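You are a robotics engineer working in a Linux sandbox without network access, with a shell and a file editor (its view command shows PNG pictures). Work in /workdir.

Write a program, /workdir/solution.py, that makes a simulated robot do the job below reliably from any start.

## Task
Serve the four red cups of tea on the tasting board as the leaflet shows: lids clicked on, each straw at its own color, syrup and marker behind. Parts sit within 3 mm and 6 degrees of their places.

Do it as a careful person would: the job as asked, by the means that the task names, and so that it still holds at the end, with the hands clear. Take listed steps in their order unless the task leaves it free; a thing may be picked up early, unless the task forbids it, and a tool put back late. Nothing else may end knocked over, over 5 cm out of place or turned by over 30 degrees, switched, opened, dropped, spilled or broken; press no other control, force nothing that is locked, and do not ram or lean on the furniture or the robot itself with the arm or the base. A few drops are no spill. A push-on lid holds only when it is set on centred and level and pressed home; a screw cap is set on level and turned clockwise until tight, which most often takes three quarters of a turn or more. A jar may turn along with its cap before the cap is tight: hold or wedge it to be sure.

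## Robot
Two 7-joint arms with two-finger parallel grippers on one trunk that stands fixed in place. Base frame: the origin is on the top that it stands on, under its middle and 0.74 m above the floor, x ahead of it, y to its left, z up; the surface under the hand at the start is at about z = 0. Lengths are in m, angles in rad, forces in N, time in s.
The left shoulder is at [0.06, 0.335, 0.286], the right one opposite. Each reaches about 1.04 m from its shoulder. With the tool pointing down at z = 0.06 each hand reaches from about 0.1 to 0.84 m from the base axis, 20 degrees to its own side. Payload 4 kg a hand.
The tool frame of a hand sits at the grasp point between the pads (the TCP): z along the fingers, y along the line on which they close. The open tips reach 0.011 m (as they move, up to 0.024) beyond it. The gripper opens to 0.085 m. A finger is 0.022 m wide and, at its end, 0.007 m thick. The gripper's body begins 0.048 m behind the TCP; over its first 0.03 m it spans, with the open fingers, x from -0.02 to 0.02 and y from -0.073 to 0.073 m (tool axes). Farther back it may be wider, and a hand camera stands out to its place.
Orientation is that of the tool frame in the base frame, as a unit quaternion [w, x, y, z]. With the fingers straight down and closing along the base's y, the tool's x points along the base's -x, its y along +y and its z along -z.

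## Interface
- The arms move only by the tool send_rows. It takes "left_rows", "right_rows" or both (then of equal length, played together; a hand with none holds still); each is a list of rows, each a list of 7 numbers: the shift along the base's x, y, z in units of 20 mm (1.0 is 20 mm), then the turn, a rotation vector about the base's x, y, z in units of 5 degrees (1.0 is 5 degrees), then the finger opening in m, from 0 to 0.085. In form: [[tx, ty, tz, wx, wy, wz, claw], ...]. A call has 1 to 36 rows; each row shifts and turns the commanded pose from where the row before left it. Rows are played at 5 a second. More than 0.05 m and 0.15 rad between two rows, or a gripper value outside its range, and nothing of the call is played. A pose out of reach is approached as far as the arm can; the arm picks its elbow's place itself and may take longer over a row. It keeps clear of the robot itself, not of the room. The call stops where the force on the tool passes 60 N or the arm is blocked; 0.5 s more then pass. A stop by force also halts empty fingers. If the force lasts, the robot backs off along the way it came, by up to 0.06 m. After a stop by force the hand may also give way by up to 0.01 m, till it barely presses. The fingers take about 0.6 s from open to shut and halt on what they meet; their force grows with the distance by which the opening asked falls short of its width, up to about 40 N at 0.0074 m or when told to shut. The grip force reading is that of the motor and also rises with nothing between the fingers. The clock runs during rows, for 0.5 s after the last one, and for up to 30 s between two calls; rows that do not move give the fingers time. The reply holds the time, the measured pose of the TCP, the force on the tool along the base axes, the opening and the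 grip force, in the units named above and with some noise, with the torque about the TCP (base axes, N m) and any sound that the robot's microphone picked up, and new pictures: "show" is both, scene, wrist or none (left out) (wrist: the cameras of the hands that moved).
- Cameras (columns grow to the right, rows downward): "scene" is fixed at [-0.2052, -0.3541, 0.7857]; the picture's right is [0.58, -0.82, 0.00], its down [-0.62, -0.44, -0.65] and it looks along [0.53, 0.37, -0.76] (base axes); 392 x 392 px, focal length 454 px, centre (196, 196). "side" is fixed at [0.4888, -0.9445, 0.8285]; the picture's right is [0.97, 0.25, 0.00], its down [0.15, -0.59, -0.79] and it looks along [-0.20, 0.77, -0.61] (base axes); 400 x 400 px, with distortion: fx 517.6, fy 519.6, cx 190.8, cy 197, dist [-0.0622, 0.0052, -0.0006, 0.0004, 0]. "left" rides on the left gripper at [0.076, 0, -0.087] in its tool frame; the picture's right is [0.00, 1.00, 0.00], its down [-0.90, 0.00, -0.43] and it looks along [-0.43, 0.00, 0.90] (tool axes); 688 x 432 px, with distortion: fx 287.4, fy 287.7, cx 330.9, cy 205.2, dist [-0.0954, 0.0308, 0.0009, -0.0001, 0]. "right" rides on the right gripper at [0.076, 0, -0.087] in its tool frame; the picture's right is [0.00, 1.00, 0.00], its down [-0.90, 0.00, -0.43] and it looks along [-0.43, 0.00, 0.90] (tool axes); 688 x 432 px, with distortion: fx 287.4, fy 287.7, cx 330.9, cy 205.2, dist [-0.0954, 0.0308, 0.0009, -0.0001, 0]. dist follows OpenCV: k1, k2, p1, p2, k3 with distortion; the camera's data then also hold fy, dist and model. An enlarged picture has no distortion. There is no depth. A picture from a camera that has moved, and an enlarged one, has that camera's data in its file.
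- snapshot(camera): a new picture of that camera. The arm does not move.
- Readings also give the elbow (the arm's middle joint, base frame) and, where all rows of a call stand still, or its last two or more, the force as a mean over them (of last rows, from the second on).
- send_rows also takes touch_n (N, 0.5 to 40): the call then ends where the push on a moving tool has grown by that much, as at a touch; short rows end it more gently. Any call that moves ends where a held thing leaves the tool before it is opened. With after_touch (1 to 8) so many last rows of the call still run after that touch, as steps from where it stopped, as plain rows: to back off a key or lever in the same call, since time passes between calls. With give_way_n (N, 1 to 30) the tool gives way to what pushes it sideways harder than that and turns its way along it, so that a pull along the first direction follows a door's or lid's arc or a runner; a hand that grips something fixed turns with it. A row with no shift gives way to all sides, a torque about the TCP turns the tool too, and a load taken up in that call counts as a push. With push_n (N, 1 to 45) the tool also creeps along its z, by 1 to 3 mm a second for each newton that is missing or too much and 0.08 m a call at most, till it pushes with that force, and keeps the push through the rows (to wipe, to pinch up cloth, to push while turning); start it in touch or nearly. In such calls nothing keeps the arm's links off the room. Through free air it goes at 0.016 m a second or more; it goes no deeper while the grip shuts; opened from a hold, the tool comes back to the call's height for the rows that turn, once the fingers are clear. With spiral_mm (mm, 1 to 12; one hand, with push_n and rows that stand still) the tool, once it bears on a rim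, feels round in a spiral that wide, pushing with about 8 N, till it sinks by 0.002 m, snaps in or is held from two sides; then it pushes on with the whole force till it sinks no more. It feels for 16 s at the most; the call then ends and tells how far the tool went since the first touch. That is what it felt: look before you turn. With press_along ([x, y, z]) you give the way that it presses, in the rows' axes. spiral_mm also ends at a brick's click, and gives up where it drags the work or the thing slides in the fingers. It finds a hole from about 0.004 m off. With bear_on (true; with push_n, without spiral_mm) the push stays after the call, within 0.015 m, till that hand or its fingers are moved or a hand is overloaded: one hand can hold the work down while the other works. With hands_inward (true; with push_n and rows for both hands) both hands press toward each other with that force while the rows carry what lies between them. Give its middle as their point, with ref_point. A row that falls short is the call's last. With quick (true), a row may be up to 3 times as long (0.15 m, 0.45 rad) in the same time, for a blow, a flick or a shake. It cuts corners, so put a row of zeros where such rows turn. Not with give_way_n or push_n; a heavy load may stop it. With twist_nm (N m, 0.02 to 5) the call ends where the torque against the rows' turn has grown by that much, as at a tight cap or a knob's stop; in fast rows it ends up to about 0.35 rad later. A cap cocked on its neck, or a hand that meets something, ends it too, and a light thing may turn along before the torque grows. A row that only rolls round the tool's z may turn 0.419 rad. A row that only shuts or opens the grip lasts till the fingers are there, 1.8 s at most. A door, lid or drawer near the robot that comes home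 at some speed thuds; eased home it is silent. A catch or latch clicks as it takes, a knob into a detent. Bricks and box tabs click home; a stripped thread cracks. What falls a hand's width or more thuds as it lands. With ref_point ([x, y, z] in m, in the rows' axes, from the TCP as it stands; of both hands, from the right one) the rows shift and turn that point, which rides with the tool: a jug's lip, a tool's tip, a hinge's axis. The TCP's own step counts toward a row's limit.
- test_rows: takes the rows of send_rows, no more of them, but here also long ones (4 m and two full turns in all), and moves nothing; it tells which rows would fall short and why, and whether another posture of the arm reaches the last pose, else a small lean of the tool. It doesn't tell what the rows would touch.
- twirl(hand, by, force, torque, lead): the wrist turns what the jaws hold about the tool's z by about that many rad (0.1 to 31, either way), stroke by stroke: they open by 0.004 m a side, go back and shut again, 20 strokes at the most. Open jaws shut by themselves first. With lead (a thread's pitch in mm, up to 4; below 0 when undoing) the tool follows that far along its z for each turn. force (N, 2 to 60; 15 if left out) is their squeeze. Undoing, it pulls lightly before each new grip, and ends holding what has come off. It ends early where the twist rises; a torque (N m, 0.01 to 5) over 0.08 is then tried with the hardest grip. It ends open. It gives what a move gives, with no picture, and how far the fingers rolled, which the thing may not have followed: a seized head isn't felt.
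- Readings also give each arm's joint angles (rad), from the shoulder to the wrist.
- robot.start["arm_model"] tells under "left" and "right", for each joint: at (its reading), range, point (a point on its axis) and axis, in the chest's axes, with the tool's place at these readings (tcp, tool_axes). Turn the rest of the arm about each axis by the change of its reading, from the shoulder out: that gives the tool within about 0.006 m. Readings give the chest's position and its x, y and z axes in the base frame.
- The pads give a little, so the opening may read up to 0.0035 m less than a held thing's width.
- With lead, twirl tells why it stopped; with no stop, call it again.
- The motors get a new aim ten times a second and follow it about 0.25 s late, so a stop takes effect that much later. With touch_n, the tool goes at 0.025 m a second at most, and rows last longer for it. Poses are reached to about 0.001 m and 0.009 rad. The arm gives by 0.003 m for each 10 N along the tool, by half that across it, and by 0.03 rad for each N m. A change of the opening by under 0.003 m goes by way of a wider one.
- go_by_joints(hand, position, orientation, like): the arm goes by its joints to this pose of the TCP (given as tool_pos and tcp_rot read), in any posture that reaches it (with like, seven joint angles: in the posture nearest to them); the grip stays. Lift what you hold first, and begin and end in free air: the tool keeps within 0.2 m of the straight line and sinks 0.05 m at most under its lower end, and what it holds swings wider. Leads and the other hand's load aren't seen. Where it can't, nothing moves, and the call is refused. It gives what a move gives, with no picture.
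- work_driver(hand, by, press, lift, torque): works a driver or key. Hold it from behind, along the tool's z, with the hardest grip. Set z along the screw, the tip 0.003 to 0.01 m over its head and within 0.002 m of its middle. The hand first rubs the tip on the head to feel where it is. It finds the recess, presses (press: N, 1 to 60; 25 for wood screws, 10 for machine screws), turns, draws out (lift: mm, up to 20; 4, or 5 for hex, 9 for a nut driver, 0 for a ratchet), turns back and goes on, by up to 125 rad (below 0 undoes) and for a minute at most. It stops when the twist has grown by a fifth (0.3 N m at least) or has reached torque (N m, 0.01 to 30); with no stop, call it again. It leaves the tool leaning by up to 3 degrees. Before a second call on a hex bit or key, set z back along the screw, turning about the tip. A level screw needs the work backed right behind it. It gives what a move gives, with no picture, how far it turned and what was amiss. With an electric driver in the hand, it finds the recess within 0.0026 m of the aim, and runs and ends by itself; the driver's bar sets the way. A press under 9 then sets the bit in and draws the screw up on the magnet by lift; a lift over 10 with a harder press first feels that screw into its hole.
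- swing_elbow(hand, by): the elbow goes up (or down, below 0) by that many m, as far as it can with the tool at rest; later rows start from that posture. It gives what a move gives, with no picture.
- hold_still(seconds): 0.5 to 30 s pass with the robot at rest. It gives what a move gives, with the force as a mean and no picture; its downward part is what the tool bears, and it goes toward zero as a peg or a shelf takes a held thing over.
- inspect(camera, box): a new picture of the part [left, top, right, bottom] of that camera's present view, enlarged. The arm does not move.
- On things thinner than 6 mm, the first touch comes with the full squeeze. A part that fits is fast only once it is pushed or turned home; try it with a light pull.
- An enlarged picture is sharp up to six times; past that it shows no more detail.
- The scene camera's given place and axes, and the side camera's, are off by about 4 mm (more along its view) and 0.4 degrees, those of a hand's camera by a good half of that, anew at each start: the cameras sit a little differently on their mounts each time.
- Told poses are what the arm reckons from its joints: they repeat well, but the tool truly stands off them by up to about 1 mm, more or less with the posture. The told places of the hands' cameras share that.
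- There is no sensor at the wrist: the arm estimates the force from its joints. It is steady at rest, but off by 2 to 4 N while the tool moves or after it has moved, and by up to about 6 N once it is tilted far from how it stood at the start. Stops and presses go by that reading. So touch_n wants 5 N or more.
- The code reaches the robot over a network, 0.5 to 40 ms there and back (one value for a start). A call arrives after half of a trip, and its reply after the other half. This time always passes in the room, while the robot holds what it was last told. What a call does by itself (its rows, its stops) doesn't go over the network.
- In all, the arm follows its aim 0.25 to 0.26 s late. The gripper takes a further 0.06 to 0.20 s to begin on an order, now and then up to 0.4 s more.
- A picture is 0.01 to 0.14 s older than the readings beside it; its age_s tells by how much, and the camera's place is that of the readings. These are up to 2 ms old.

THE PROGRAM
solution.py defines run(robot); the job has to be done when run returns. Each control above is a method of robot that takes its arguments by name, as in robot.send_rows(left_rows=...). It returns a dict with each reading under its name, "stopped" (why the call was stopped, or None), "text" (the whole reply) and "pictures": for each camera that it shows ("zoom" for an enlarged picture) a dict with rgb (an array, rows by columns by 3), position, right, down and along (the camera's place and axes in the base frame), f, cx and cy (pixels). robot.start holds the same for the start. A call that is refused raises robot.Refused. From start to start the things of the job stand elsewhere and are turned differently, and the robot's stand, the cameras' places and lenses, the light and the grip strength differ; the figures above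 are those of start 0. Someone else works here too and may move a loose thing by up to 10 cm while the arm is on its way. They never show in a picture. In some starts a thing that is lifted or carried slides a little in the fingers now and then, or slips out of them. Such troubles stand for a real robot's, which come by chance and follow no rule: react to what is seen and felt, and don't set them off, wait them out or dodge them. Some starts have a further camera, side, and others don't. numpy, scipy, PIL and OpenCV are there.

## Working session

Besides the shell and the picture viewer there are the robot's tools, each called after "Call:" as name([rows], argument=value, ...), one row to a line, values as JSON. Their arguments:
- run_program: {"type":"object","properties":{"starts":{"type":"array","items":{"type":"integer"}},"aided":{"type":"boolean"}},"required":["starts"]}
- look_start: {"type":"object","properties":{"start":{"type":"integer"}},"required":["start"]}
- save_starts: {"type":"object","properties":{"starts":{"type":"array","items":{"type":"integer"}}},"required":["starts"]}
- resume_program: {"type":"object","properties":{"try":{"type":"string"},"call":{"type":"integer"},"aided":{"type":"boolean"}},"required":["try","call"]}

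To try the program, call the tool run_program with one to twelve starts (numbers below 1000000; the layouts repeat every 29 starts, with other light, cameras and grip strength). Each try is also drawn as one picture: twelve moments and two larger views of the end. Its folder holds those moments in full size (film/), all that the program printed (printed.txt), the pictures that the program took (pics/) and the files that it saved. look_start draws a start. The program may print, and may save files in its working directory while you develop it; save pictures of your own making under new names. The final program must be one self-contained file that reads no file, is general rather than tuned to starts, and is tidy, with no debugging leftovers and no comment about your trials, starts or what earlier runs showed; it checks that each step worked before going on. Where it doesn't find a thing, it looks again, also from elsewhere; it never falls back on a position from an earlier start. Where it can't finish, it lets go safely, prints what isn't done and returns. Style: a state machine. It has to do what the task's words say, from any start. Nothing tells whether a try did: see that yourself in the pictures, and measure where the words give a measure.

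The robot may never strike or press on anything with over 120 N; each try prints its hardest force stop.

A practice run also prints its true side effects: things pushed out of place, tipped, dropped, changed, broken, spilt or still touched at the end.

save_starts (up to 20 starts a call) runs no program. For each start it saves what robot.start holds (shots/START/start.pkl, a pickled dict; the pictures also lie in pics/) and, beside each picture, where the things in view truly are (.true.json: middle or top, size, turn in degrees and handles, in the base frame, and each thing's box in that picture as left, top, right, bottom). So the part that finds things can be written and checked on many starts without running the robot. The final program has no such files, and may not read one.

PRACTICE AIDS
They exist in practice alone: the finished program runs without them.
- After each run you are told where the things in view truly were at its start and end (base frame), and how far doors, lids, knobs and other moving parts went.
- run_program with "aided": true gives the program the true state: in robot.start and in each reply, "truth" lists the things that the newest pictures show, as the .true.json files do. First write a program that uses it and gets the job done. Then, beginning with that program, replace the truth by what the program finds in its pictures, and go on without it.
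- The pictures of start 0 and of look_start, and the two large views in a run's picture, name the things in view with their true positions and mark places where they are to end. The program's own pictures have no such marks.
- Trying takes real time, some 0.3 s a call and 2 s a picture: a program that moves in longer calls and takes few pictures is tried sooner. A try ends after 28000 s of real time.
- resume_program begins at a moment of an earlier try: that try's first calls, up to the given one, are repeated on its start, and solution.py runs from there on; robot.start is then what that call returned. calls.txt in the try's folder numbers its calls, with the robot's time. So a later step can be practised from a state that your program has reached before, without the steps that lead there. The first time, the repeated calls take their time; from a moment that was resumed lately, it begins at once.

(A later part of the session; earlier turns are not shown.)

```bash
cd /workdir && ls && wc -l src/*.py && cp -r src src_028 && ls runs | tail -20
```

```text
a.png
b.png
base.py
build.sh
cases.py
dv.py
e1.py
ed.py
exp1.py
exp2.py
exp3.py
exp4.py
exp5.py
fixl.npy
lay.py
lg.sh
log.txt
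m1.py
m2.py
mock.out
mock.py
off.py
pics
pk.py
rl.sh
runs
sheet.py
shots
shp.py
sm.sh
sol.py
solution.py
src
src_021
start0
t1.py
t10.py
t11.py
t12.py
t13.py
t14.py
t2.py
t3.py
t4.py
t5.py
t6.py
t7.py
t8.py
t9.py
vis0.py
   189 src/a_geometry.py
   145 src/b_pictures.py
   246 src/c_outlines.py
    36 src/d_kinds.py
   240 src/e_search.py
   228 src/f_arm.py
   398 src/g_scene.py
   255 src/h_planner.py
   461 src/k_job.py
     8 src/w_lids.py
    10 src/w_look.py
    33 src/x_gather.py
    24 src/y_drop.py
    26 src/y_stat.py
    95 src/z_debug.py
  2394 total
021_start19
022_start20
022_start21
022_start23
022_start24
023_start22
023_start25
023_start26
023_start27
024_start12
024_start4
024_start5
025_start22
025_start5
026_start22
027_start22
027_start5
028_start20
028_start23
028_start28
```

```bash
cd /workdir && cat src/k_job.py
```

```text
# ---------------------------------------------------------------------------------------------
# The state machine
# ---------------------------------------------------------------------------------------------

MOST_STEPS, MOST_SETBACKS, MOST_SETBACKS_FOR_A_PART = 300, 12, 10


class State(enum.Enum):
    SURVEY = enum.auto()
    CHOOSE = enum.auto()
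    APPROACH = enum.auto()
    GRASP = enum.auto()
    CARRY = enum.auto()
    AIM = enum.auto()
    INSERT = enum.auto()
    RELEASE = enum.auto()
    REVIEW = enum.auto()
    FINISH = enum.auto()
    RECOVER = enum.auto()
    SEARCH = enum.auto()
    OFFER = enum.auto()
    TAKE = enum.auto()
    SET_DOWN = enum.auto()
    DONE = enum.auto()


class Job:
    """Each state is a method of the same name that returns the next state."""

    def __init__(self, robot):
        self.robot = robot
        self.arms = [Arm(robot, "right"), Arm(robot, "left")]
        self.scene = Scene()
        self.planner = Planner(self.scene, self.arms)
        self.plan = None            # the move that is under way
        self.hold = None            # the part in the fingers, in tool coordinates
        self.hover_view = None
        self.place_yaw = self.goal = None
        self.setbacks = self.misses = 0

    def run(self):
        state = State.SURVEY
        for step in itertools.count():
            if state is State.DONE:
                return
            if step > MOST_STEPS or self.setbacks > MOST_SETBACKS:
                state = State.FINISH
            try:
                state = getattr(self, state.name.lower())()
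            except (Setback, self.robot.Refused) as setback:
                print(f"{state.name.lower()}: {setback}")
                self.setbacks += 1
                state = State.DONE if state is State.FINISH else State.RECOVER

    # ----- the part in hand -----

    @property
    def held(self):
        """The held part in the base frame."""
        return self.hold and self.hold.carried(self.arm.pos, self.arm.axes)

    @property
    def gripping(self):
        return self.hold and self.arm.width > (self.plan.grip.width + self.plan.grip.squeeze) / 2

    def check_grip(self):
        if not self.gripping:
            raise Setback(f"the {self.plan.part.kind.name} has left the fingers")

    def close_on(self, arm, body, grip):
        """Grip a body and return the hold; the fingers centre it and turn it square to them."""
        arm.grip(grip.squeeze)
        if abs(arm.width - grip.width) > 0.003:
            raise Setback(f"the fingers closed to {arm.width} m on the {self.plan.part.kind.name}")
        hold = body.relative_to(arm.pos, arm.axes)
        height, axes = gripped_height(hold), Pose(UP, 0.0, slant(hold)).axes.T
        return Body(PINCHED_CUP if body.shape is CUP else body.shape,
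                    hold.at(height) * (1, 0, 1) - height * axes[:, 2], axes)

    def see_held(self):
        """Measure how the part sits in the fingers."""
        arm, held = self.arm, self.held
        view = arm.look(held, 0.012)
        pivot = held.at(gripped_height(self.hold) + 0.004)
        kept, slid = (fit(held, [view], freedoms(shift, turn, arm.axes), pivot) for shift, turn in (
            ((0.0004, 0.0004, 0.0004), (0.004, 0.004, 0)), ((0.002, 0.0004, 0.004), (0.004, 0.08, 0))))
        seen = slid if slid.support > kept.support + 0.04 else kept
        if seen.support < 0.3:
            raise Setback(f"the {self.plan.part.kind.name} can't be made out in the fingers")
        self.hold = seen.body.relative_to(arm.pos, arm.axes)

    # ----- moving and looking -----

    def tool_points(self):
        if self.hold is None:
            return hand_points(self.arm.opening)
        return np.concatenate([hand_points(self.plan.grip.width), self.hold.surface()])

    def obstacles(self):
        return [TABLE, *self.scene.obstacles(*([self.plan.part] if self.hold else []))]

    def raised_clear(self, pose):
        """The pose, raised till the hand and what it holds are clear of everything."""
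        points, obstacles = self.tool_points(), self.obstacles()
        while clearance(pose.carry(points), obstacles) < 0.02 and pose.pos[2] < 0.4:
            pose = pose.moved(0.005 * UP)
        return pose

    def rise(self):
        pose = self.arm.pose
        self.arm.shift(max(self.raised_clear(pose).pos[2] - pose.pos[2], 0.02) * UP)

    def follow_route(self, goals):
        """Go to the first of the goals that a route leads to, and return it."""
        arm = self.arm
        if arm.askew:
            arm.unwind(MEETING_POINT)
        for goal in goals:
            if legs := self.planner.route(arm, goal, self.tool_points(), self.obstacles()):
                arm.go(legs, 0.6 if self.hold else 1.0)
                return goal
        return None

    def travel(self, goals):
        """The same, with a second try from a better posture."""
        goals = list(itertools.islice(goals, 6))
        reached = self.follow_route(goals)
        if not reached:
            if self.hold:
                self.arm.read(self.robot.swing_elbow(hand=self.arm.side, by=0.3))
            else:
                self.park(self.arm)
            reached = self.follow_route(goals)
        if not reached:
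            raise Setback(f"the {self.arm.side} arm has no way there")
        return reached

    def park(self, arm):
        """Take an empty hand to its side."""
        self.arm = arm
        there = np.linalg.norm(arm.pos - arm.rest.pos) < 0.07 or (
            not arm.askew and self.follow_route([arm.rest]))
        if not there or abs(arm.joints[2]) > 0.6:
            arm.unwind(arm.rest.pos)

    def use(self, arm):
        """Work with this arm from now on; the other one waits at its side."""
        self.park(self.planner.other(arm))
        self.arm = arm
        if arm.wound_up:
            self.park(arm)

    def use_arm_for(self, point):
        self.use(min(self.arms, key=lambda arm: abs(apart(point, arm.shoulder) - 0.4)
                     + 0.12 * (arm is not self.arm)))

    def view_from(self, point, height, yaw):
        if not self.hold:
            self.arm.opening = FULLY_OPEN
        self.travel(self.planner.vantages(self.arm, point, height, yaw))
        return self.arm.look()

    def views_round(self, point, height, body=None):
        """Pictures of a point from above and from three sides, as far as the hand gets there."""
        self.use_arm_for(point)
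        self.arm.opening, views = FULLY_OPEN, []
        for turn, aside in ((0.0, 0.4), (1.0, 0.0), (2.0, 0.4), (4.0, 0.4)):
            yaw = self.arm.sign * turn
            vantages = self.planner.vantages(self.arm, point - aside * height * level(yaw), height, yaw)
            if self.follow_route(itertools.islice(vantages, 4)):
                views.append(self.arm.look(body, 0.03))
        return views

    def find_board(self):
        """Look for the board from above till it shows; returns the views."""
        views = []
        spots = [np.array([0.28, y, 0.0]) for y in (-0.15, 0.1, -0.4)]
        for spot in ([self.scene.board.foot] if self.scene.board else []) + spots:
            views.append(self.view_from(spot, 0.45, 0.0))
            if self.scene.track_board(views[-1:], self.held):
                return views
        raise Setback("the board is nowhere to be seen")

    def see_part(self, views, leeway):
        """Refit the planned part.  If it isn't there, it is lost from now on."""
        part = self.plan.part
        seen = self.scene.sight(part, views, leeway)
        if seen.support > 0.35:
            part.body = seen.body
        else:
            self.scene.lose(part)
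        return seen.support > 0.35

    def see_seated(self, seat, views):
        """Check a seated part; if the views leave doubt, find the board anew and look all round."""
        if self.scene.shows_seated(seat, views):
            return True
        self.find_board()
        body = seat.part.body
        if self.scene.shows_seated(seat, self.views_round(body.middle, 0.27, body)):
            return True
        self.scene.lose(seat.part)
        return False

    # ----- the states of the plain course -----

    def survey(self):
        """Calibrate both cameras on the board and find every part."""
        views = []
        for arm in self.arms:
            self.use(arm)
            if self.scene.board is None:
                views += self.find_board()
            rings, side = self.scene.board.foot, np.array([0.0, arm.sign, 0.0])
            views.append(self.view_from(rings + 0.2 * side + (0.08, 0, 0), 0.44, 0.0))
            close = [self.view_from(rings + shift * side + (ahead, 0, 0), 0.31, arm.sign * yaw)
                     for ahead, shift, yaw in ((0.06, 0.05, 0.0), (0.0, 0.02, 1.57), (-0.03, 0.07, 3.0))]
            if not (self.scene.calibrate(arm, close) and self.scene.track_board(close)):
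                self.scene.board = None
                raise Setback("the views of the board don't agree")
            views += close
        more = [(rings + (ahead, aside, 0), yaw) for yaw in (0.0, 1.57)
                for ahead, aside in ((0.17, -0.2), (-0.05, -0.3), (-0.05, 0.25), (0.17, 0.1))]
        while missing := self.scene.take_stock(views):
            if not more:
                print("not found:", ", ".join(kind.name for kind in missing))
                break
            spot, yaw = more.pop(0)
            self.use_arm_for(spot)
            views.append(self.view_from(spot, 0.33, self.arm.sign * yaw))
        return State.CHOOSE

    def choose(self):
        """Take up the first step of the leaflet that is not done."""
        if self.scene.lost:
            return State.SEARCH
        for kind in LEAFLET_ORDER:
            seats = [seat for seat in self.scene.seats if seat.kind is kind and not seat.part
                     and (not seat.below or seat.below.part)]
            parts = [part for part in self.scene.free_parts(kind)
                     if sum(part.setbacks.values()) < MOST_SETBACKS_FOR_A_PART]
            self.plan = seats and parts and self.planner.next_plan(seats, parts, self.arm)
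            if self.plan:
                self.use(self.plan.arm)
                return State.APPROACH
        return State.REVIEW

    def approach(self):
        """Hover over the part and look at it."""
        plan, arm, part = self.plan, self.arm, self.plan.part
        arm.opening, hovers = plan.grip.opening, {}
        for cost, yaw in self.planner.pick_yaws(arm, part, plan.hold, plan.grip)[:6]:
            if cost < math.inf:
                pose = pose_gripping(plan.hold, part.body, yaw)
                lift = part.block.top + 0.025 - pose.carry(plan.grip.points)[:, 2].min()
                hovers[self.raised_clear(pose.moved(lift * UP))] = yaw
        self.plan = plan._replace(yaw=hovers[self.travel(hovers)])
        self.hover_view = arm.look(part.body, 0.016)
        if not self.see_part([self.hover_view], 0.004):
            return State.SEARCH
        if part.kind is STRAWS and not self.scene.check_colour(part, self.hover_view):
            return State.CHOOSE
        return State.GRASP

    def grasp(self):
        """Go down round the part, look once more, grip it and lift it."""
        plan, arm, part = self.plan, self.arm, self.plan.part
        goal = plan.pick_pose()
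        arm.settle(goal.lifted_to(arm.pos[2]), tolerance=0.0008)
        if arm.feel((goal.pos[2] + 0.001 - arm.pos[2]) * UP) and arm.pos[2] > goal.pos[2] + 0.002:
            raise Setback(f"the fingers met something on their way round the {part.kind.name}")
        arm.ease_off()
        view = arm.look(part.body)
        if not (self.see_part([view], 0.001) and self.see_part([self.hover_view, view], 0.001)):
            return State.SEARCH
        arm.settle(plan.pick_pose(), tolerance=0.0006)
        self.hold, self.misses = self.close_on(arm, part.body, plan.grip), 0
        if plan.hands_over and part.kind is STRAWS and gripped_height(self.hold) > STRAW.height / 2:
            self.hold = self.hold.flipped()
        arm.shift(0.035 * UP, 0.008)
        return State.OFFER if plan.hands_over else State.CARRY

    def carry(self):
        """Bring the part to where the camera sees both it and its place."""
        seat, stands = self.plan.seat, {}
        foot = self.scene.target(seat).foot + (seat.kind.entry + 0.025) * UP
        for cost, yaw in self.planner.place_yaws(self.arm, seat, self.hold, self.plan.part)[:6]:
            if cost < math.inf:
                pose = self.raised_clear(pose_holding(self.hold, foot, yaw))
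                for _ in range(4):
                    pose = self.raised_clear(pose.moved(LOOK_AHEAD / 4 * level(yaw)))
                stands[pose] = yaw
        if not stands:
            return State.SET_DOWN
        self.place_yaw = stands[self.travel(stands)]
        self.check_grip()
        return State.AIM

    def aim(self):
        """Measure the part in the fingers and its place, with one camera from one pose."""
        seat, scene, arm = self.plan.seat, self.scene, self.arm
        self.see_held()
        if abs(slant(self.hold) - arm.pose.pitch) > 0.1:
            return State.CARRY
        target = scene.target(seat)
        stack = [seat.below.part] if seat.below else []
        seen = fit(target, [arm.look(target)], freedoms((0.002, 0.002, 0.0007)),
                   blockers=[*scene.blockers(self.plan.part, *stack), self.held])
        if seen.support < 0.35:
            self.find_board()
            raise Setback(f"the place for {seat.name} was not where it had been")
        self.goal = seen.body.foot
        return State.INSERT

    def insert(self):
        """Line the part up, lower it till it touches, and press a lid home."""
        seat, kind, arm = self.plan.seat, self.plan.seat.kind, self.arm
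        over = pose_holding(self.hold, self.goal + (kind.entry + 0.006) * UP, self.place_yaw)
        arm.go([arm.line(arm.pose, over.lifted_to(arm.pos[2]))], 0.5)
        if arm.feel((over.pos[2] - arm.pos[2]) * UP):
            raise Setback(f"{seat.name} met something on its way down")
        arm.settle(over, self.hold.foot)
        arm.feel((self.goal[2] + kind.home - 0.005 - self.held.foot[2]) * UP, 0.003)
        self.check_grip()
        short = self.held.foot[2] - self.goal[2] - kind.home
        if short > 0.003 + (kind.entry - kind.home) / 4:
            raise Setback(f"{seat.name} stopped {short:.4f} m short")
        if kind is LIDS and not arm.press_till_click():
            raise Setback(f"{seat.name} did not click")
        return State.RELEASE

    def release(self):
        """Let go, draw back and see how the part sits."""
        seat, part, arm = self.plan.seat, self.plan.part, self.arm
        arm.ease_off()
        arm.grip(part.kind.grip.opening)
        part.body = Body(part.kind.shape, self.goal + part.kind.home * UP)
        seat.part, self.hold, self.plan = part, None, None
        self.rise()
        return State.CHOOSE if self.see_seated(seat, [arm.look(part.body)]) else State.SEARCH

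    def review(self):
        """Look over the board once more; a straw in its place vouches for its lid and cup."""
        seats = [seat for seat in self.scene.seats if seat.part and seat.kind not in (CUPS, LIDS)]
        views = self.views_round(self.scene.board.foot, 0.33) if seats else []
        return State.FINISH if all(self.see_seated(seat, views) for seat in seats) else State.SEARCH

    def finish(self):
        """Say what is not done, let go and take the hands away."""
        for seat in self.scene.seats:
            if not seat.part:
                print(f"not done: {seat.name}")
        if not self.scene.seats:
            print("not done: anything")
        if self.gripping:
            self.set_down()
        self.hold = None
        self.rise()
        self.use(self.arm)
        self.park(self.arm)
        return State.DONE

    # ----- the states that put things right -----

    def recover(self):
        """Get clear after a setback, then try again with or without the part in hand."""
        plan = self.plan
        if not self.scene.seats:
            return State.SURVEY
        if not plan:
            return State.CHOOSE
        plan.part.setbacks[plan.arm] += 1
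        if self.gripping:
            self.misses += 1
            self.rise()
            return State.SET_DOWN if self.misses > 3 else State.OFFER if plan.hands_over else State.CARRY
        plan.part.body, self.hold = self.held or plan.part.body, None
        self.arm.grip(plan.grip.opening)
        self.scene.lose(plan.part)
        return State.SEARCH

    def search(self):
        """Look for a lost part round where it was last, then farther off."""
        scene, part, self.plan = self.scene, self.scene.lost[0], None
        last = at_height(part.body.middle, 0.03)
        self.rise()
        for centre in [last, *(last + 0.18 * level(angle) for angle in YAWS[::6])]:
            views = self.views_round(centre, 0.3)
            scene.track_board(views)
            if any(scene.confirm(part, guess, self.views_round(guess.middle, 0.25, guess))
                   for guess in scene.guesses(part, views, centre)):
                break
        else:
            print(f"a {part.kind.name} is nowhere to be seen")
        scene.lost.remove(part)
        return State.CHOOSE

    def offer(self):
        """Hold out a part that was picked up lying, with its top toward the other hand."""
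        arm = self.arm
        self.travel(arm.plain_pose(MEETING_POINT, turn) for turn in (0.0, 0.6, 1.2, -0.4))
        arm.go_by_joints(self.planner.offer(arm, self.hold), like=arm.joints)
        self.check_grip()
        self.see_held()
        return State.TAKE

    def take(self):
        """Let the other hand take the offered part by its top."""
        giver, taker, grip = self.arm, self.planner.other(self.arm), self.plan.part.kind.grip
        hold, opening = self.reach_for(taker), self.plan.grip.opening
        try:
            body = self.held
            for distance in (0.05, 0.0):
                frame = frame_gripping(hold, body)
                if taker.feel(frame.pos + distance * body.axes[:, 2] - taker.pos):
                    raise Setback("the hands met")
                seen = fit(body, [taker.look(body)], freedoms((0.0012,) * 3, (0.02, 0.02, 0), body.axes),
                           body.middle)
                if seen.support < 0.3:
                    raise Setback(f"the offered {self.plan.part.kind.name} can't be made out")
                body = seen.body
                frame = frame_gripping(hold, body)
                taker.settle(Frame(frame.pos + distance * body.axes[:, 2], frame.axes), tolerance=0.0006)
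            self.hold, self.arm = self.close_on(taker, body, grip), taker
            self.plan = self.plan._replace(arm=taker, hold=hold, grip=grip)
        finally:
            empty = self.planner.other(self.arm)
            empty.grip(opening if empty is giver else grip.opening)
            empty.shift(-0.09 * empty.axes[:, 2])
            empty.unwind(empty.rest.pos)
            self.arm.unwind(MEETING_POINT)
        return State.CARRY

    def reach_for(self, taker):
        """Bring a hand before the offered part; returns the hold in which it is to take it."""
        offered, holds = self.held, self.planner.taking_holds(self.plan, self.held)
        taker.grip(self.plan.part.kind.grip.opening)
        for hold in holds[:6]:
            frame = frame_gripping(hold, offered)
            with contextlib.suppress(self.robot.Refused):
                taker.go_by_joints(Frame(frame.pos + 0.1 * offered.axes[:, 2], frame.axes),
                                   like=[0.2, 0.3, 0.0, 1.6, 0.0, 1.4, 0.0])
                return hold
        raise Setback(f"the {taker.side} hand can't reach the offered part")

    def set_down(self):
        """Put the part on a free spot of the table near its place, to be picked up anew."""
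        arm, part = self.arm, self.plan.part
        hovers = self.planner.free_spots(self.plan, self.hold)
        self.follow_route(map(self.raised_clear, itertools.islice(hovers, 12)))
        arm.feel(-(arm.pose.carry(self.tool_points())[:, 2].min() + 0.004) * UP, 0.008)
        arm.ease_off()
        part.body, self.hold = replace(self.held, shape=part.kind.shape), None
        arm.grip(self.plan.grip.opening)
        self.scene.lose(part)
        return State.SEARCH


def run(robot):
    Job(robot).run()
```

```bash
cd /workdir && cat src/g_scene.py src/d_kinds.py
```

```text
# ---------------------------------------------------------------------------------------------
# What is known about the table
# ---------------------------------------------------------------------------------------------

@dataclass(frozen=True, eq=False)
class Kind:
    """How a kind of part is found, gripped and seated.  Heights are those of its foot."""
    name: str
    shape: Shape
    likeness: Callable
    grip: Grip
    rest: float                 # where it waits
    tips: float                 # the fingertips above its foot when it is gripped
    entry: float                # above the foot of its target as the two meet
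    home: float                 # above the foot of its target when it is seated
    marks: Callable = None      # the rest is for a part that has fallen over
    lying_grip: Grip = None
    lying_heights: tuple = ()   # where along its axis it may be picked up
    lying_depths: tuple = ()    # how far below the axis the fingertips may go

    @property
    def stands_alone(self):
        return self.rest != STICK_IN_HOLDER

    def hold(self, pitch):
        """The part in tool coordinates, gripped upright by a hand with this pitch."""
        return self.lying_hold(pitch, 0.0, self.tips, 0.0)

    def lying_hold(self, pitch, lean, height, depth):
        """The same with the part leaning by this much toward the hand's yaw."""
        up, axes = Pose(UP, 0.0, pitch).axes[2], Pose(UP, 0.0, pitch - lean).axes.T
        off_centre = np.clip(PAD_HALF_WIDTH * math.sin(pitch), -0.005, 0.005)
        corner_drop = (PAD_HALF_WIDTH - abs(off_centre)) * abs(math.sin(pitch))
        gripped = (-off_centre, 0, tip_reach(self.grip.width)) + (depth - corner_drop) * up
        return Body(self.shape, gripped - height * axes[:, 2], axes)


CUPS = Kind("cup", CUP, cup_likeness, Grip(0.062, 0.047, 0.044),
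            rest=CUP_IN_RACK, tips=0.032, entry=0.0, home=-0.0125)
LIDS = Kind("lid", LID, lid_likeness, Grip(0.066, 0.054, 0.047),
            rest=0.0, tips=0.002, entry=0.047, home=0.042,
            marks=lid_marks, lying_grip=Grip(0.063, 0.054, 0.047),
            lying_heights=(0.0045,), lying_depths=(0.006, 0.003))
STRAWS = Kind("straw", STRAW, straw_likeness, Grip(0.018, 0.006, 0.001),
              rest=STICK_IN_HOLDER, tips=0.0705, entry=0.013, home=-0.038,
              marks=straw_marks, lying_grip=Grip(0.012, 0.006, 0.001),
              lying_heights=tuple(np.linspace(0.004, 0.091, 11)), lying_depths=(0.003,))
SYRUP = Kind("syrup bottle", BOTTLE, bottle_likeness, Grip(0.042, 0.028, 0.021),
             rest=0.0, tips=0.04, entry=0.0, home=-0.018,
             marks=bottle_marks, lying_grip=Grip(0.037, 0.028, 0.021),
             lying_heights=(0.01, 0.02), lying_depths=(0.009, 0.005))
MARKERS = Kind("marker", MARKER, marker_likeness, Grip(0.035, 0.0216, 0.015),
               rest=STICK_IN_HOLDER, tips=0.08, entry=0.0, home=-0.022,
               marks=marker_marks, lying_grip=Grip(0.014, 0.008, 0.002),
               lying_heights=tuple(np.linspace(0.008, 0.062, 7)), lying_depths=(0.006, 0.003))
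LEAFLET_ORDER = (CUPS, LIDS, STRAWS, SYRUP, MARKERS)


@dataclass(eq=False)
class Part:
    """A loose part.  It fits the seats with the same label."""
    kind: Kind
    body: Body
    label: object = None
    setbacks: collections.Counter = field(default_factory=collections.Counter)

    @property
    def fallen(self):
        return self.body.lean > 0.09

    @property
    def block(self):
        points = self.body.surface()
        return Block(self.body.middle, points[:, 2].max(),
                     np.linalg.norm((points - self.body.middle)[:, :2], axis=1).max())


@dataclass(eq=False)
class Seat:
    """A place for a part: in a hole of the board, or on the part in the seat below."""
    name: str
    kind: Kind
    label: object = None
    hole: Body = None
    below: "Seat" = None
    part: Part = None


class Clutter:
    """Other people's things: places that look coloured from every side."""
    top = 0.16

    def __init__(self, views, known):
        cells = PLAN[::3, ::3].astype(float)
        filled = np.ones(cells.shape[:2], bool)
        for block in known:
            filled &= block.distance(cells.reshape(-1, 3)).reshape(filled.shape) > 0.015
        points = [np.array([[0.0, 0.0, -1.0]])]
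        for z in np.arange(0.012, self.top, 0.015):
            seen = plain = 0
            for view in views:
                pixels = view.lens.project(cells + z * UP)
                shown = sample(view.clear, pixels) > 0.99
                seen, plain = seen + shown, plain + shown * (sample(view.hsv[..., 1], pixels) < 0.27)
            filled &= (seen > 1) & (plain < 0.2 * seen)
            points.append(cells[ndimage.binary_opening(filled)] + z * UP)
        self.tree = spatial.cKDTree(np.concatenate(points))

    def distance(self, points):
        return self.tree.query(points, distance_upper_bound=0.05)[0] - 0.005

    def could_touch(self, point, reach):
        return self.tree.query(point)[0] < reach + 0.1


@dataclass
class Leaflets:
    """The room that the leaflets may take up; they lean back from a line along the rack."""
    front: np.ndarray
    back: np.ndarray
    top = 0.27

    def ahead(self, points):
        return (self.front - points) @ self.back + 0.7 * points[:, 2]

    def behind(self, body):
        """They can't be where this body stands."""
        depth = np.max(-self.ahead(body.surface())) + 0.004
        return replace(self, front=self.front + max(depth, 0) * self.back)

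    def distance(self, points):
        return np.maximum(np.maximum(0.82 * self.ahead(points), points[:, 2] - self.top), 0)

    def could_touch(self, point, reach):
        return self.distance(point[None])[0] < reach


@dataclass
class Walls:
    """Walls may stand anywhere beyond these limits."""
    right: float
    left: float
    back: float
    top = math.inf

    def distance(self, points):
        return np.min([points[:, 1] - self.right, self.left - points[:, 1], self.back - points[:, 0]], 0)

    def could_touch(self, point, reach):
        return self.distance(point[None])[0] < reach


def row_block(bodies, top, half_size):
    """The stand of a row of parts."""
    feet = np.array([body.foot for body in bodies])
    along = np.linalg.svd(feet - feet.mean(0))[2][0]
    return Block(feet.mean(0), top, 0.0, half_size, math.remainder(bearing(along) + math.pi / 2, math.pi))


class Scene:
    """The board, the parts and what stands round them."""

    def __init__(self):
        self.board = self.leaflets = self.clutter = None
        self.stands, self.parts, self.lost, self.seats = [], [], [], []

    def blocks(self, *without):
        blocks = [*self.stands, *(part.block for part in self.parts if part not in without)]
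        if self.board is not None:
            blocks.append(Block(self.board.carry(np.array([0.026, 0.0, 0.0])), BOARD_TOP, 0.0,
                                (0.07, 0.155), bearing(self.board.axes[:, 0])))
        return blocks

    def obstacles(self, *without):
        if self.clutter is None:
            return [replace(TABLE, top=0.14)]
        leaflets = self.leaflets
        for part in without:
            leaflets = leaflets.behind(part.body)
        sides = [part.body.middle[1] + margin for part in self.parts + self.lost
                 for margin in (-0.14, 0.14)]
        walls = Walls(min(-0.7, *sides), max(0.7, *sides), leaflets.front[0] + 0.22)
        return [*self.blocks(*without), self.clutter, leaflets, walls]

    def blockers(self, *without):
        """Whatever may hide an edge from a camera."""
        return [*self.blocks(*self.parts), *(p.body for p in self.parts if p not in without)]

    def target(self, seat):
        """What the seat's part goes onto or into."""
        if seat.below:
            return seat.below.part.body
        return seat.hole.carried(self.board.foot, self.board.axes)

    def free_parts(self, kind):
        seated = [seat.part for seat in self.seats]
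        return [part for part in self.parts if part.kind is kind and part not in seated]

    def lose(self, part):
        """Strike a part off the stock and its seat, to be searched for."""
        if part not in self.lost:
            self.parts.remove(part)
            self.lost.append(part)
        for seat in self.seats:
            if seat.part is part:
                seat.part = None

    def riders(self, board):
        """Where the seated parts would be with the board at this place."""
        return {seat.part: seat.part.body.relative_to(self.board.foot, self.board.axes)
                .carried(board.foot, board.axes) for seat in self.seats if seat.part}

    def fit_board(self, guess, views, held):
        return fit(guess, views, freedoms((0.002, 0.002, 0.0007), (0, 0, 0.012)),
                   blockers=[*self.riders(guess).values(), *([held] if held else [])])

    def track_board(self, views, held=None):
        """Find the board, first where it was.  What is on it moves along.  False if not seen."""
        for guess in itertools.chain([self.board] if self.board else [], self.board_guesses(views)):
            seen = self.fit_board(guess, views, held)
            if seen.support > 0.5:
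                board = replace(seen.body, foot=at_height(seen.body.foot, BOARD_TOP))
                for part, body in self.riders(board).items():
                    part.body = body
                self.board = board
                return True
        return False

    @staticmethod
    def board_guesses(views):
        """The likeliest places for a row of four rings."""
        scores = combined(ring_likeness, views, BOARD_TOP)[..., 0]
        spots, rings = np.c_[RING_SPOTS, np.zeros(4)], peaks(scores, 10, 0.1)
        guesses = [Body(BOARD, at_height(ring - axes @ spot, BOARD_TOP), axes)
                   for axes in turned(np.outer(np.arange(-0.9, 0.9, 0.02), UP))
                   for ring in rings for spot in spots]
        yield from sorted(guesses, key=lambda guess: -np.sqrt(ndimage.map_coordinates(
            scores, ((guess.carry(spots) - PLAN[0, 0]) / CELL)[:, :2].T, order=1).clip(0)).sum())[:2]

    def calibrate(self, arm, views):
        """Find how the camera sits on the hand from views of the board."""
        edges = []
        for view in views:
            seen = fit(self.board, [view], freedoms((0.003, 0.003, 0.002), (0.004, 0.004, 0.01)))
            if seen.support > 0.7:
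                edges.append(Edges(seen.body, view))
                edges[-1].snap(0.0006)
        if len(edges) < 2:
            return False
        scales = np.r_[0.0015, 0.0015, 0.002, [0.004] * 3, 0.005, 0.005, 0.0004, 0.001, 0.001, 0.02,
                       [0.00025] * 3 * len(edges)]

        def misses(parameters):
            fix, twist, slack = np.split(parameters * scales, [6, 12])
            return np.concatenate([
                e.misses(self.board.moved(twist + np.r_[shift, 0, 0, 0], self.board.foot),
                         e.view.told_lens.corrected(fix))
                for e, shift in zip(edges, slack.reshape(-1, 3))])

        parameters = solve(misses, np.zeros(len(scales)))
        arm.camera_fix = (parameters * scales)[:6]
        return np.abs(parameters[12:]).max() < 5

    def sight(self, part, views, leeway, hidden=()):
        """Fit a part near where it is thought to be, in the nearest three of the views."""
        body, blockers = part.body, [*self.blockers(part), *hidden]
        views = sorted((view for view in views if view.shows(body.middle[None]).all() or len(views) < 4),
                       key=lambda view: np.linalg.norm(view.lens.origin - body.middle))[:3]
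        tilt = freedoms((0, 0, 0), (0.02, 0.02, 0) if part.fallen else (0, 0, 0), body.axes)
        return fit(body, views, np.r_[freedoms((leeway, leeway, 0.0007)), tilt], body.middle, blockers)

    def shows_seated(self, seat, views):
        """Whether the views show a part upright and at the right height where it was seated."""
        part = seat.part
        seen = fit(part.body, views, freedoms((0.0015, 0.0015, 0.001), (0.03, 0.03, 0)),
                   blockers=self.blockers(part))
        seated = (seen.support > 0.5 and seen.body.lean < 0.1
                  and np.abs(seen.body.foot - part.body.foot).max() < 0.004)
        if seated:
            part.body = seen.body
        return seated

    def check_colour(self, straw, view):
        """Whether a close view bears out a straw's label; if not, two straws swap labels."""
        colours = colours_at([view], np.linspace(straw.body.at(0.03), straw.body.at(0.09), 12))
        label, seen = straw.label, max(colours, key=colours.get)
        if colours[seen] < colours[label] + 0.2:
            return True
        for other in self.free_parts(STRAWS):
            if other.label == seen:
                other.label = label
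        straw.label = seen
        return False

    def standing(self, kind, views, count, z, near=None):
        """Parts of a kind that stand upright at this height, the clearest first.

        Yellow straws come last, since a green one blurs with the wood into yellow.
        """
        scores = combined(kind.likeness, views, z, kind.shape.height)
        if near is not None:
            scores[np.linalg.norm(PLAN - at_height(near, 0.0), axis=2) > 0.26] = 0
        found = []
        for channel, label in enumerate(HUES if kind is STRAWS else [None]):
            layer, fits = scores[..., channel], []
            known = [part.body.foot for part in self.parts + found if part.kind is kind]
            spots = [spot for spot in peaks(layer, count + 8, 0.1)
                     if all(apart(spot, foot) > 0.02 for foot in known)]
            for spot in spots[:count + 3]:
                part = Part(kind, Body(kind.shape, at_height(spot, z)), label)
                holder = [Block(spot, z + 0.021, 0.02)] if z == STICK_IN_HOLDER else []
                part.body, support = self.sight(part, views, 0.004, holder)
                if (support > 0.33 and layer[cell_of(spot)] > 0.4 * layer.max()
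                        and (kind is not SYRUP or bottle_paint(views, part.body) > 0.3)):
                    fits.append((support + layer[cell_of(spot)], part))
            found += [part for _, part in sorted(fits, key=lambda pair: -pair[0])[:count]]
        return found

    def sightings(self, part, views, centre, reach, hints):
        """Fits for a lost part near the centre, the clearest first and one for each place.

        They start from the hints and, if the part can fall over, from a sweep of all attitudes.
        """
        kind, bodies = part.kind, list(hints)
        sweep = kind.marks and Sweep(kind.shape, views, [
            kind.marks(view, view.pixels_per_metre(centre) / 1000, part.label) for view in views])
        if sweep:
            bodies += sweep.best(sweep.seeds(centre, reach, self.blocks()), 6)
        if kind is LIDS:
            bodies += [body.flipped() for body in bodies]
        fits = [fit(body, views, freedoms((0.001, 0.001, 0.002), (0.03, 0.03, 0), body.axes),
                    body.middle, self.blockers()) for body in bodies]
        if sweep:
            fits = [Fit(body, support * min(sweep.paint_on(body) / 0.4, 1)) for body, support in fits]
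        places = [other.body.middle for other in self.parts if other.kind is kind]
        for seen in sorted(fits, key=lambda seen: -seen.support):
            if all(np.linalg.norm(seen.body.middle - place) > 0.015 for place in places):
                places.append(seen.body.middle)
                yield seen

    def guesses(self, part, views, centre):
        """Where a lost part seems to stand or lie."""
        heights = () if part.kind is STRAWS else {part.kind.rest, 0.0, 0.035}
        hints = [new.body for z in heights for new in self.standing(part.kind, views, 2, z, centre)]
        fits = list(self.sightings(part, views, centre, 0.2, hints)) if views else []
        return [seen.body for seen in fits[:3] if seen.support > 0.25]

    def confirm(self, part, guess, views):
        """Take a lost part back into stock if close views show it near the guess."""
        seen = len(views) > 1 and next(self.sightings(part, views, guess.middle, 0.05, [guess]), None)
        if not seen or seen.support < 0.45:
            return False
        part.body = seen.body
        if part.kind is STRAWS and part.body.lean > math.pi / 2:
            part.body = part.body.flipped()
        if not part.fallen:
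            part.body = Body(part.kind.shape, part.body.middle - part.kind.shape.height / 2 * UP)
        self.parts.append(part)
        return True

    def take_stock(self, views):
        """Find all parts and their surroundings.  Returns the kinds of which some are missing."""
        self.parts = []
        found = {kind: self.standing(kind, views, count, kind.rest)
                 for kind, count in ((CUPS, 4), (LIDS, 4), (SYRUP, 1), (MARKERS, 1))}
        found[STRAWS] = [part for marker in found[MARKERS]
                         for part in self.standing(STRAWS, views, 1, STRAWS.rest, marker.body.foot)]
        missing = [kind for kind in LEAFLET_ORDER
                   if len(found[kind]) < (1 if kind in (SYRUP, MARKERS) else 4)]
        self.parts = [part for kind in LEAFLET_ORDER for part in found[kind]]
        if CUPS in missing or STRAWS in missing:
            return missing
        for index, cup in enumerate(sorted(found[CUPS], key=lambda part: -part.body.foot[1])):
            cup.label = index
        rack = row_block([part.body for part in found[CUPS]], 0.038, (0.044, 0.16))
        holder = row_block([part.body for part in found[STRAWS] + found[MARKERS]], 0.028, (0.023, 0.09))
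        self.stands = [rack, holder]
        self.leaflets = Leaflets(rack.centre + 0.045 * level(rack.yaw), level(rack.yaw))
        self.clutter = Clutter(views, self.blocks())
        self.lay_out_seats(views)
        return missing

    def lay_out_seats(self, views):
        def hole(shape, spot):
            return Body(shape, np.array([*spot, 0.0]))

        self.seats = [Seat("the syrup bottle", SYRUP, hole=hole(BIG_HOLE, BIG_HOLE_SPOT)),
                      Seat("the marker", MARKERS, hole=hole(SMALL_HOLE, SMALL_HOLE_SPOT))]
        paint = np.array([0.024 * level(angle) for angle in np.arange(0, math.tau, 0.3)])
        rings = [colours_at(views, self.board.carry(paint + (*spot, 0.0))) for spot in RING_SPOTS]
        colours = max(itertools.permutations(HUES),
                      key=lambda order: sum(ring[colour] for ring, colour in zip(rings, order)))
        for index, (spot, colour) in enumerate(zip(RING_SPOTS, colours)):
            cup = Seat(f"the cup at {colour}", CUPS, index, hole=hole(RING, spot))
            lid = Seat(f"the lid at {colour}", LIDS, below=cup)
            self.seats += [cup, lid, Seat(f"the {colour} straw", STRAWS, colour, below=lid)]


# ---------------------------------------------------------------------------------------------
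# The things of the job
# ---------------------------------------------------------------------------------------------

BOARD_TOP = 0.032
RING_SPOTS = [(0.0, 0.075 * (1.5 - index)) for index in range(4)]
BIG_HOLE_SPOT, SMALL_HOLE_SPOT = (0.068, 0.075), (0.068, -0.075)

RING = Shape((Circle(0.027, 0.0, inside=BLUER), Circle(0.0212, 0.0, inside=(1, -1, -1))))
BIG_HOLE = Shape((Circle(0.015, 0.0, inside=DARKER),))
SMALL_HOLE = Shape((Circle(0.0045, 0.0, inside=DARKER),))
BOARD = Shape(tuple(shape.circles[0]._replace(centre=spot) for shape, spot in (
    *((RING, spot) for spot in RING_SPOTS), (BIG_HOLE, BIG_HOLE_SPOT), (SMALL_HOLE, SMALL_HOLE_SPOT))))

CUP = Shape((Circle(0.0245, 0.0455, ON_TOP, BRIGHTER), Circle(0.0215, 0.0462, ON_TOP, DARKER)),
            solid=((0.0, 0.015), (0.043, 0.0222), (0.044, 0.0245), (0.047, 0.0245)))
PINCHED_CUP = Shape((*(rim._replace(oval=0.02) for rim in CUP.circles),
                     Circle(0.0155, 0.0005, BOTTOM_END)),
                    (Wall(0.0155, 0.001, 0.025, flare=0.15),), CUP.solid)
LID = Shape((Circle(0.0266, 0.0, BOTTOM_RIM), Circle(0.0266, 0.009, TOP_RIM), Circle(0.023, 0.009),
             Circle(0.0053, 0.013, ON_TOP, DARKER), Circle(0.0255, 0.0075, ("none", "far")),
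             Circle(0.0033, 0.0075, UNDERNEATH, DARKER)),
            solid=((0.0, 0.0266), (0.008, 0.0266), (0.0085, 0.0067), (0.013, 0.0067)),
            hollow_up_to=0.006)
STRAW = Shape((Circle(0.00295, 0.0005, BOTTOM_END), Circle(0.003, 0.0948, TOP_END)),
              (Wall(0.00295, 0.001, 0.095),), ((0.0, 0.003), (0.095, 0.003)))
BOTTLE = Shape((Circle(0.014, 0.002, BOTTOM_END), Circle(0.014, 0.0224, BAND),
                Circle(0.014, 0.0463, BAND), Circle(0.009, 0.0611, BAND),
                Circle(0.0089, 0.0753, TOP_END, DARKER)),
               (Wall(0.014, 0.002, 0.053), Wall(0.0089, 0.063, 0.075)),
               ((0.0, 0.014), (0.053, 0.014), (0.0615, 0.009), (0.076, 0.009)))
MARKER = Shape((Circle(0.004, 0.002, BOTTOM_END), Circle(0.0109, 0.079, BOTTOM_END),
                Circle(0.0107, 0.0981, TOP_END)),
               (Wall(0.004, 0.003, 0.075), Wall(0.0109, 0.079, 0.098)),
               ((0.0, 0.004), (0.075, 0.004), (0.079, 0.011), (0.1, 0.011)))
```

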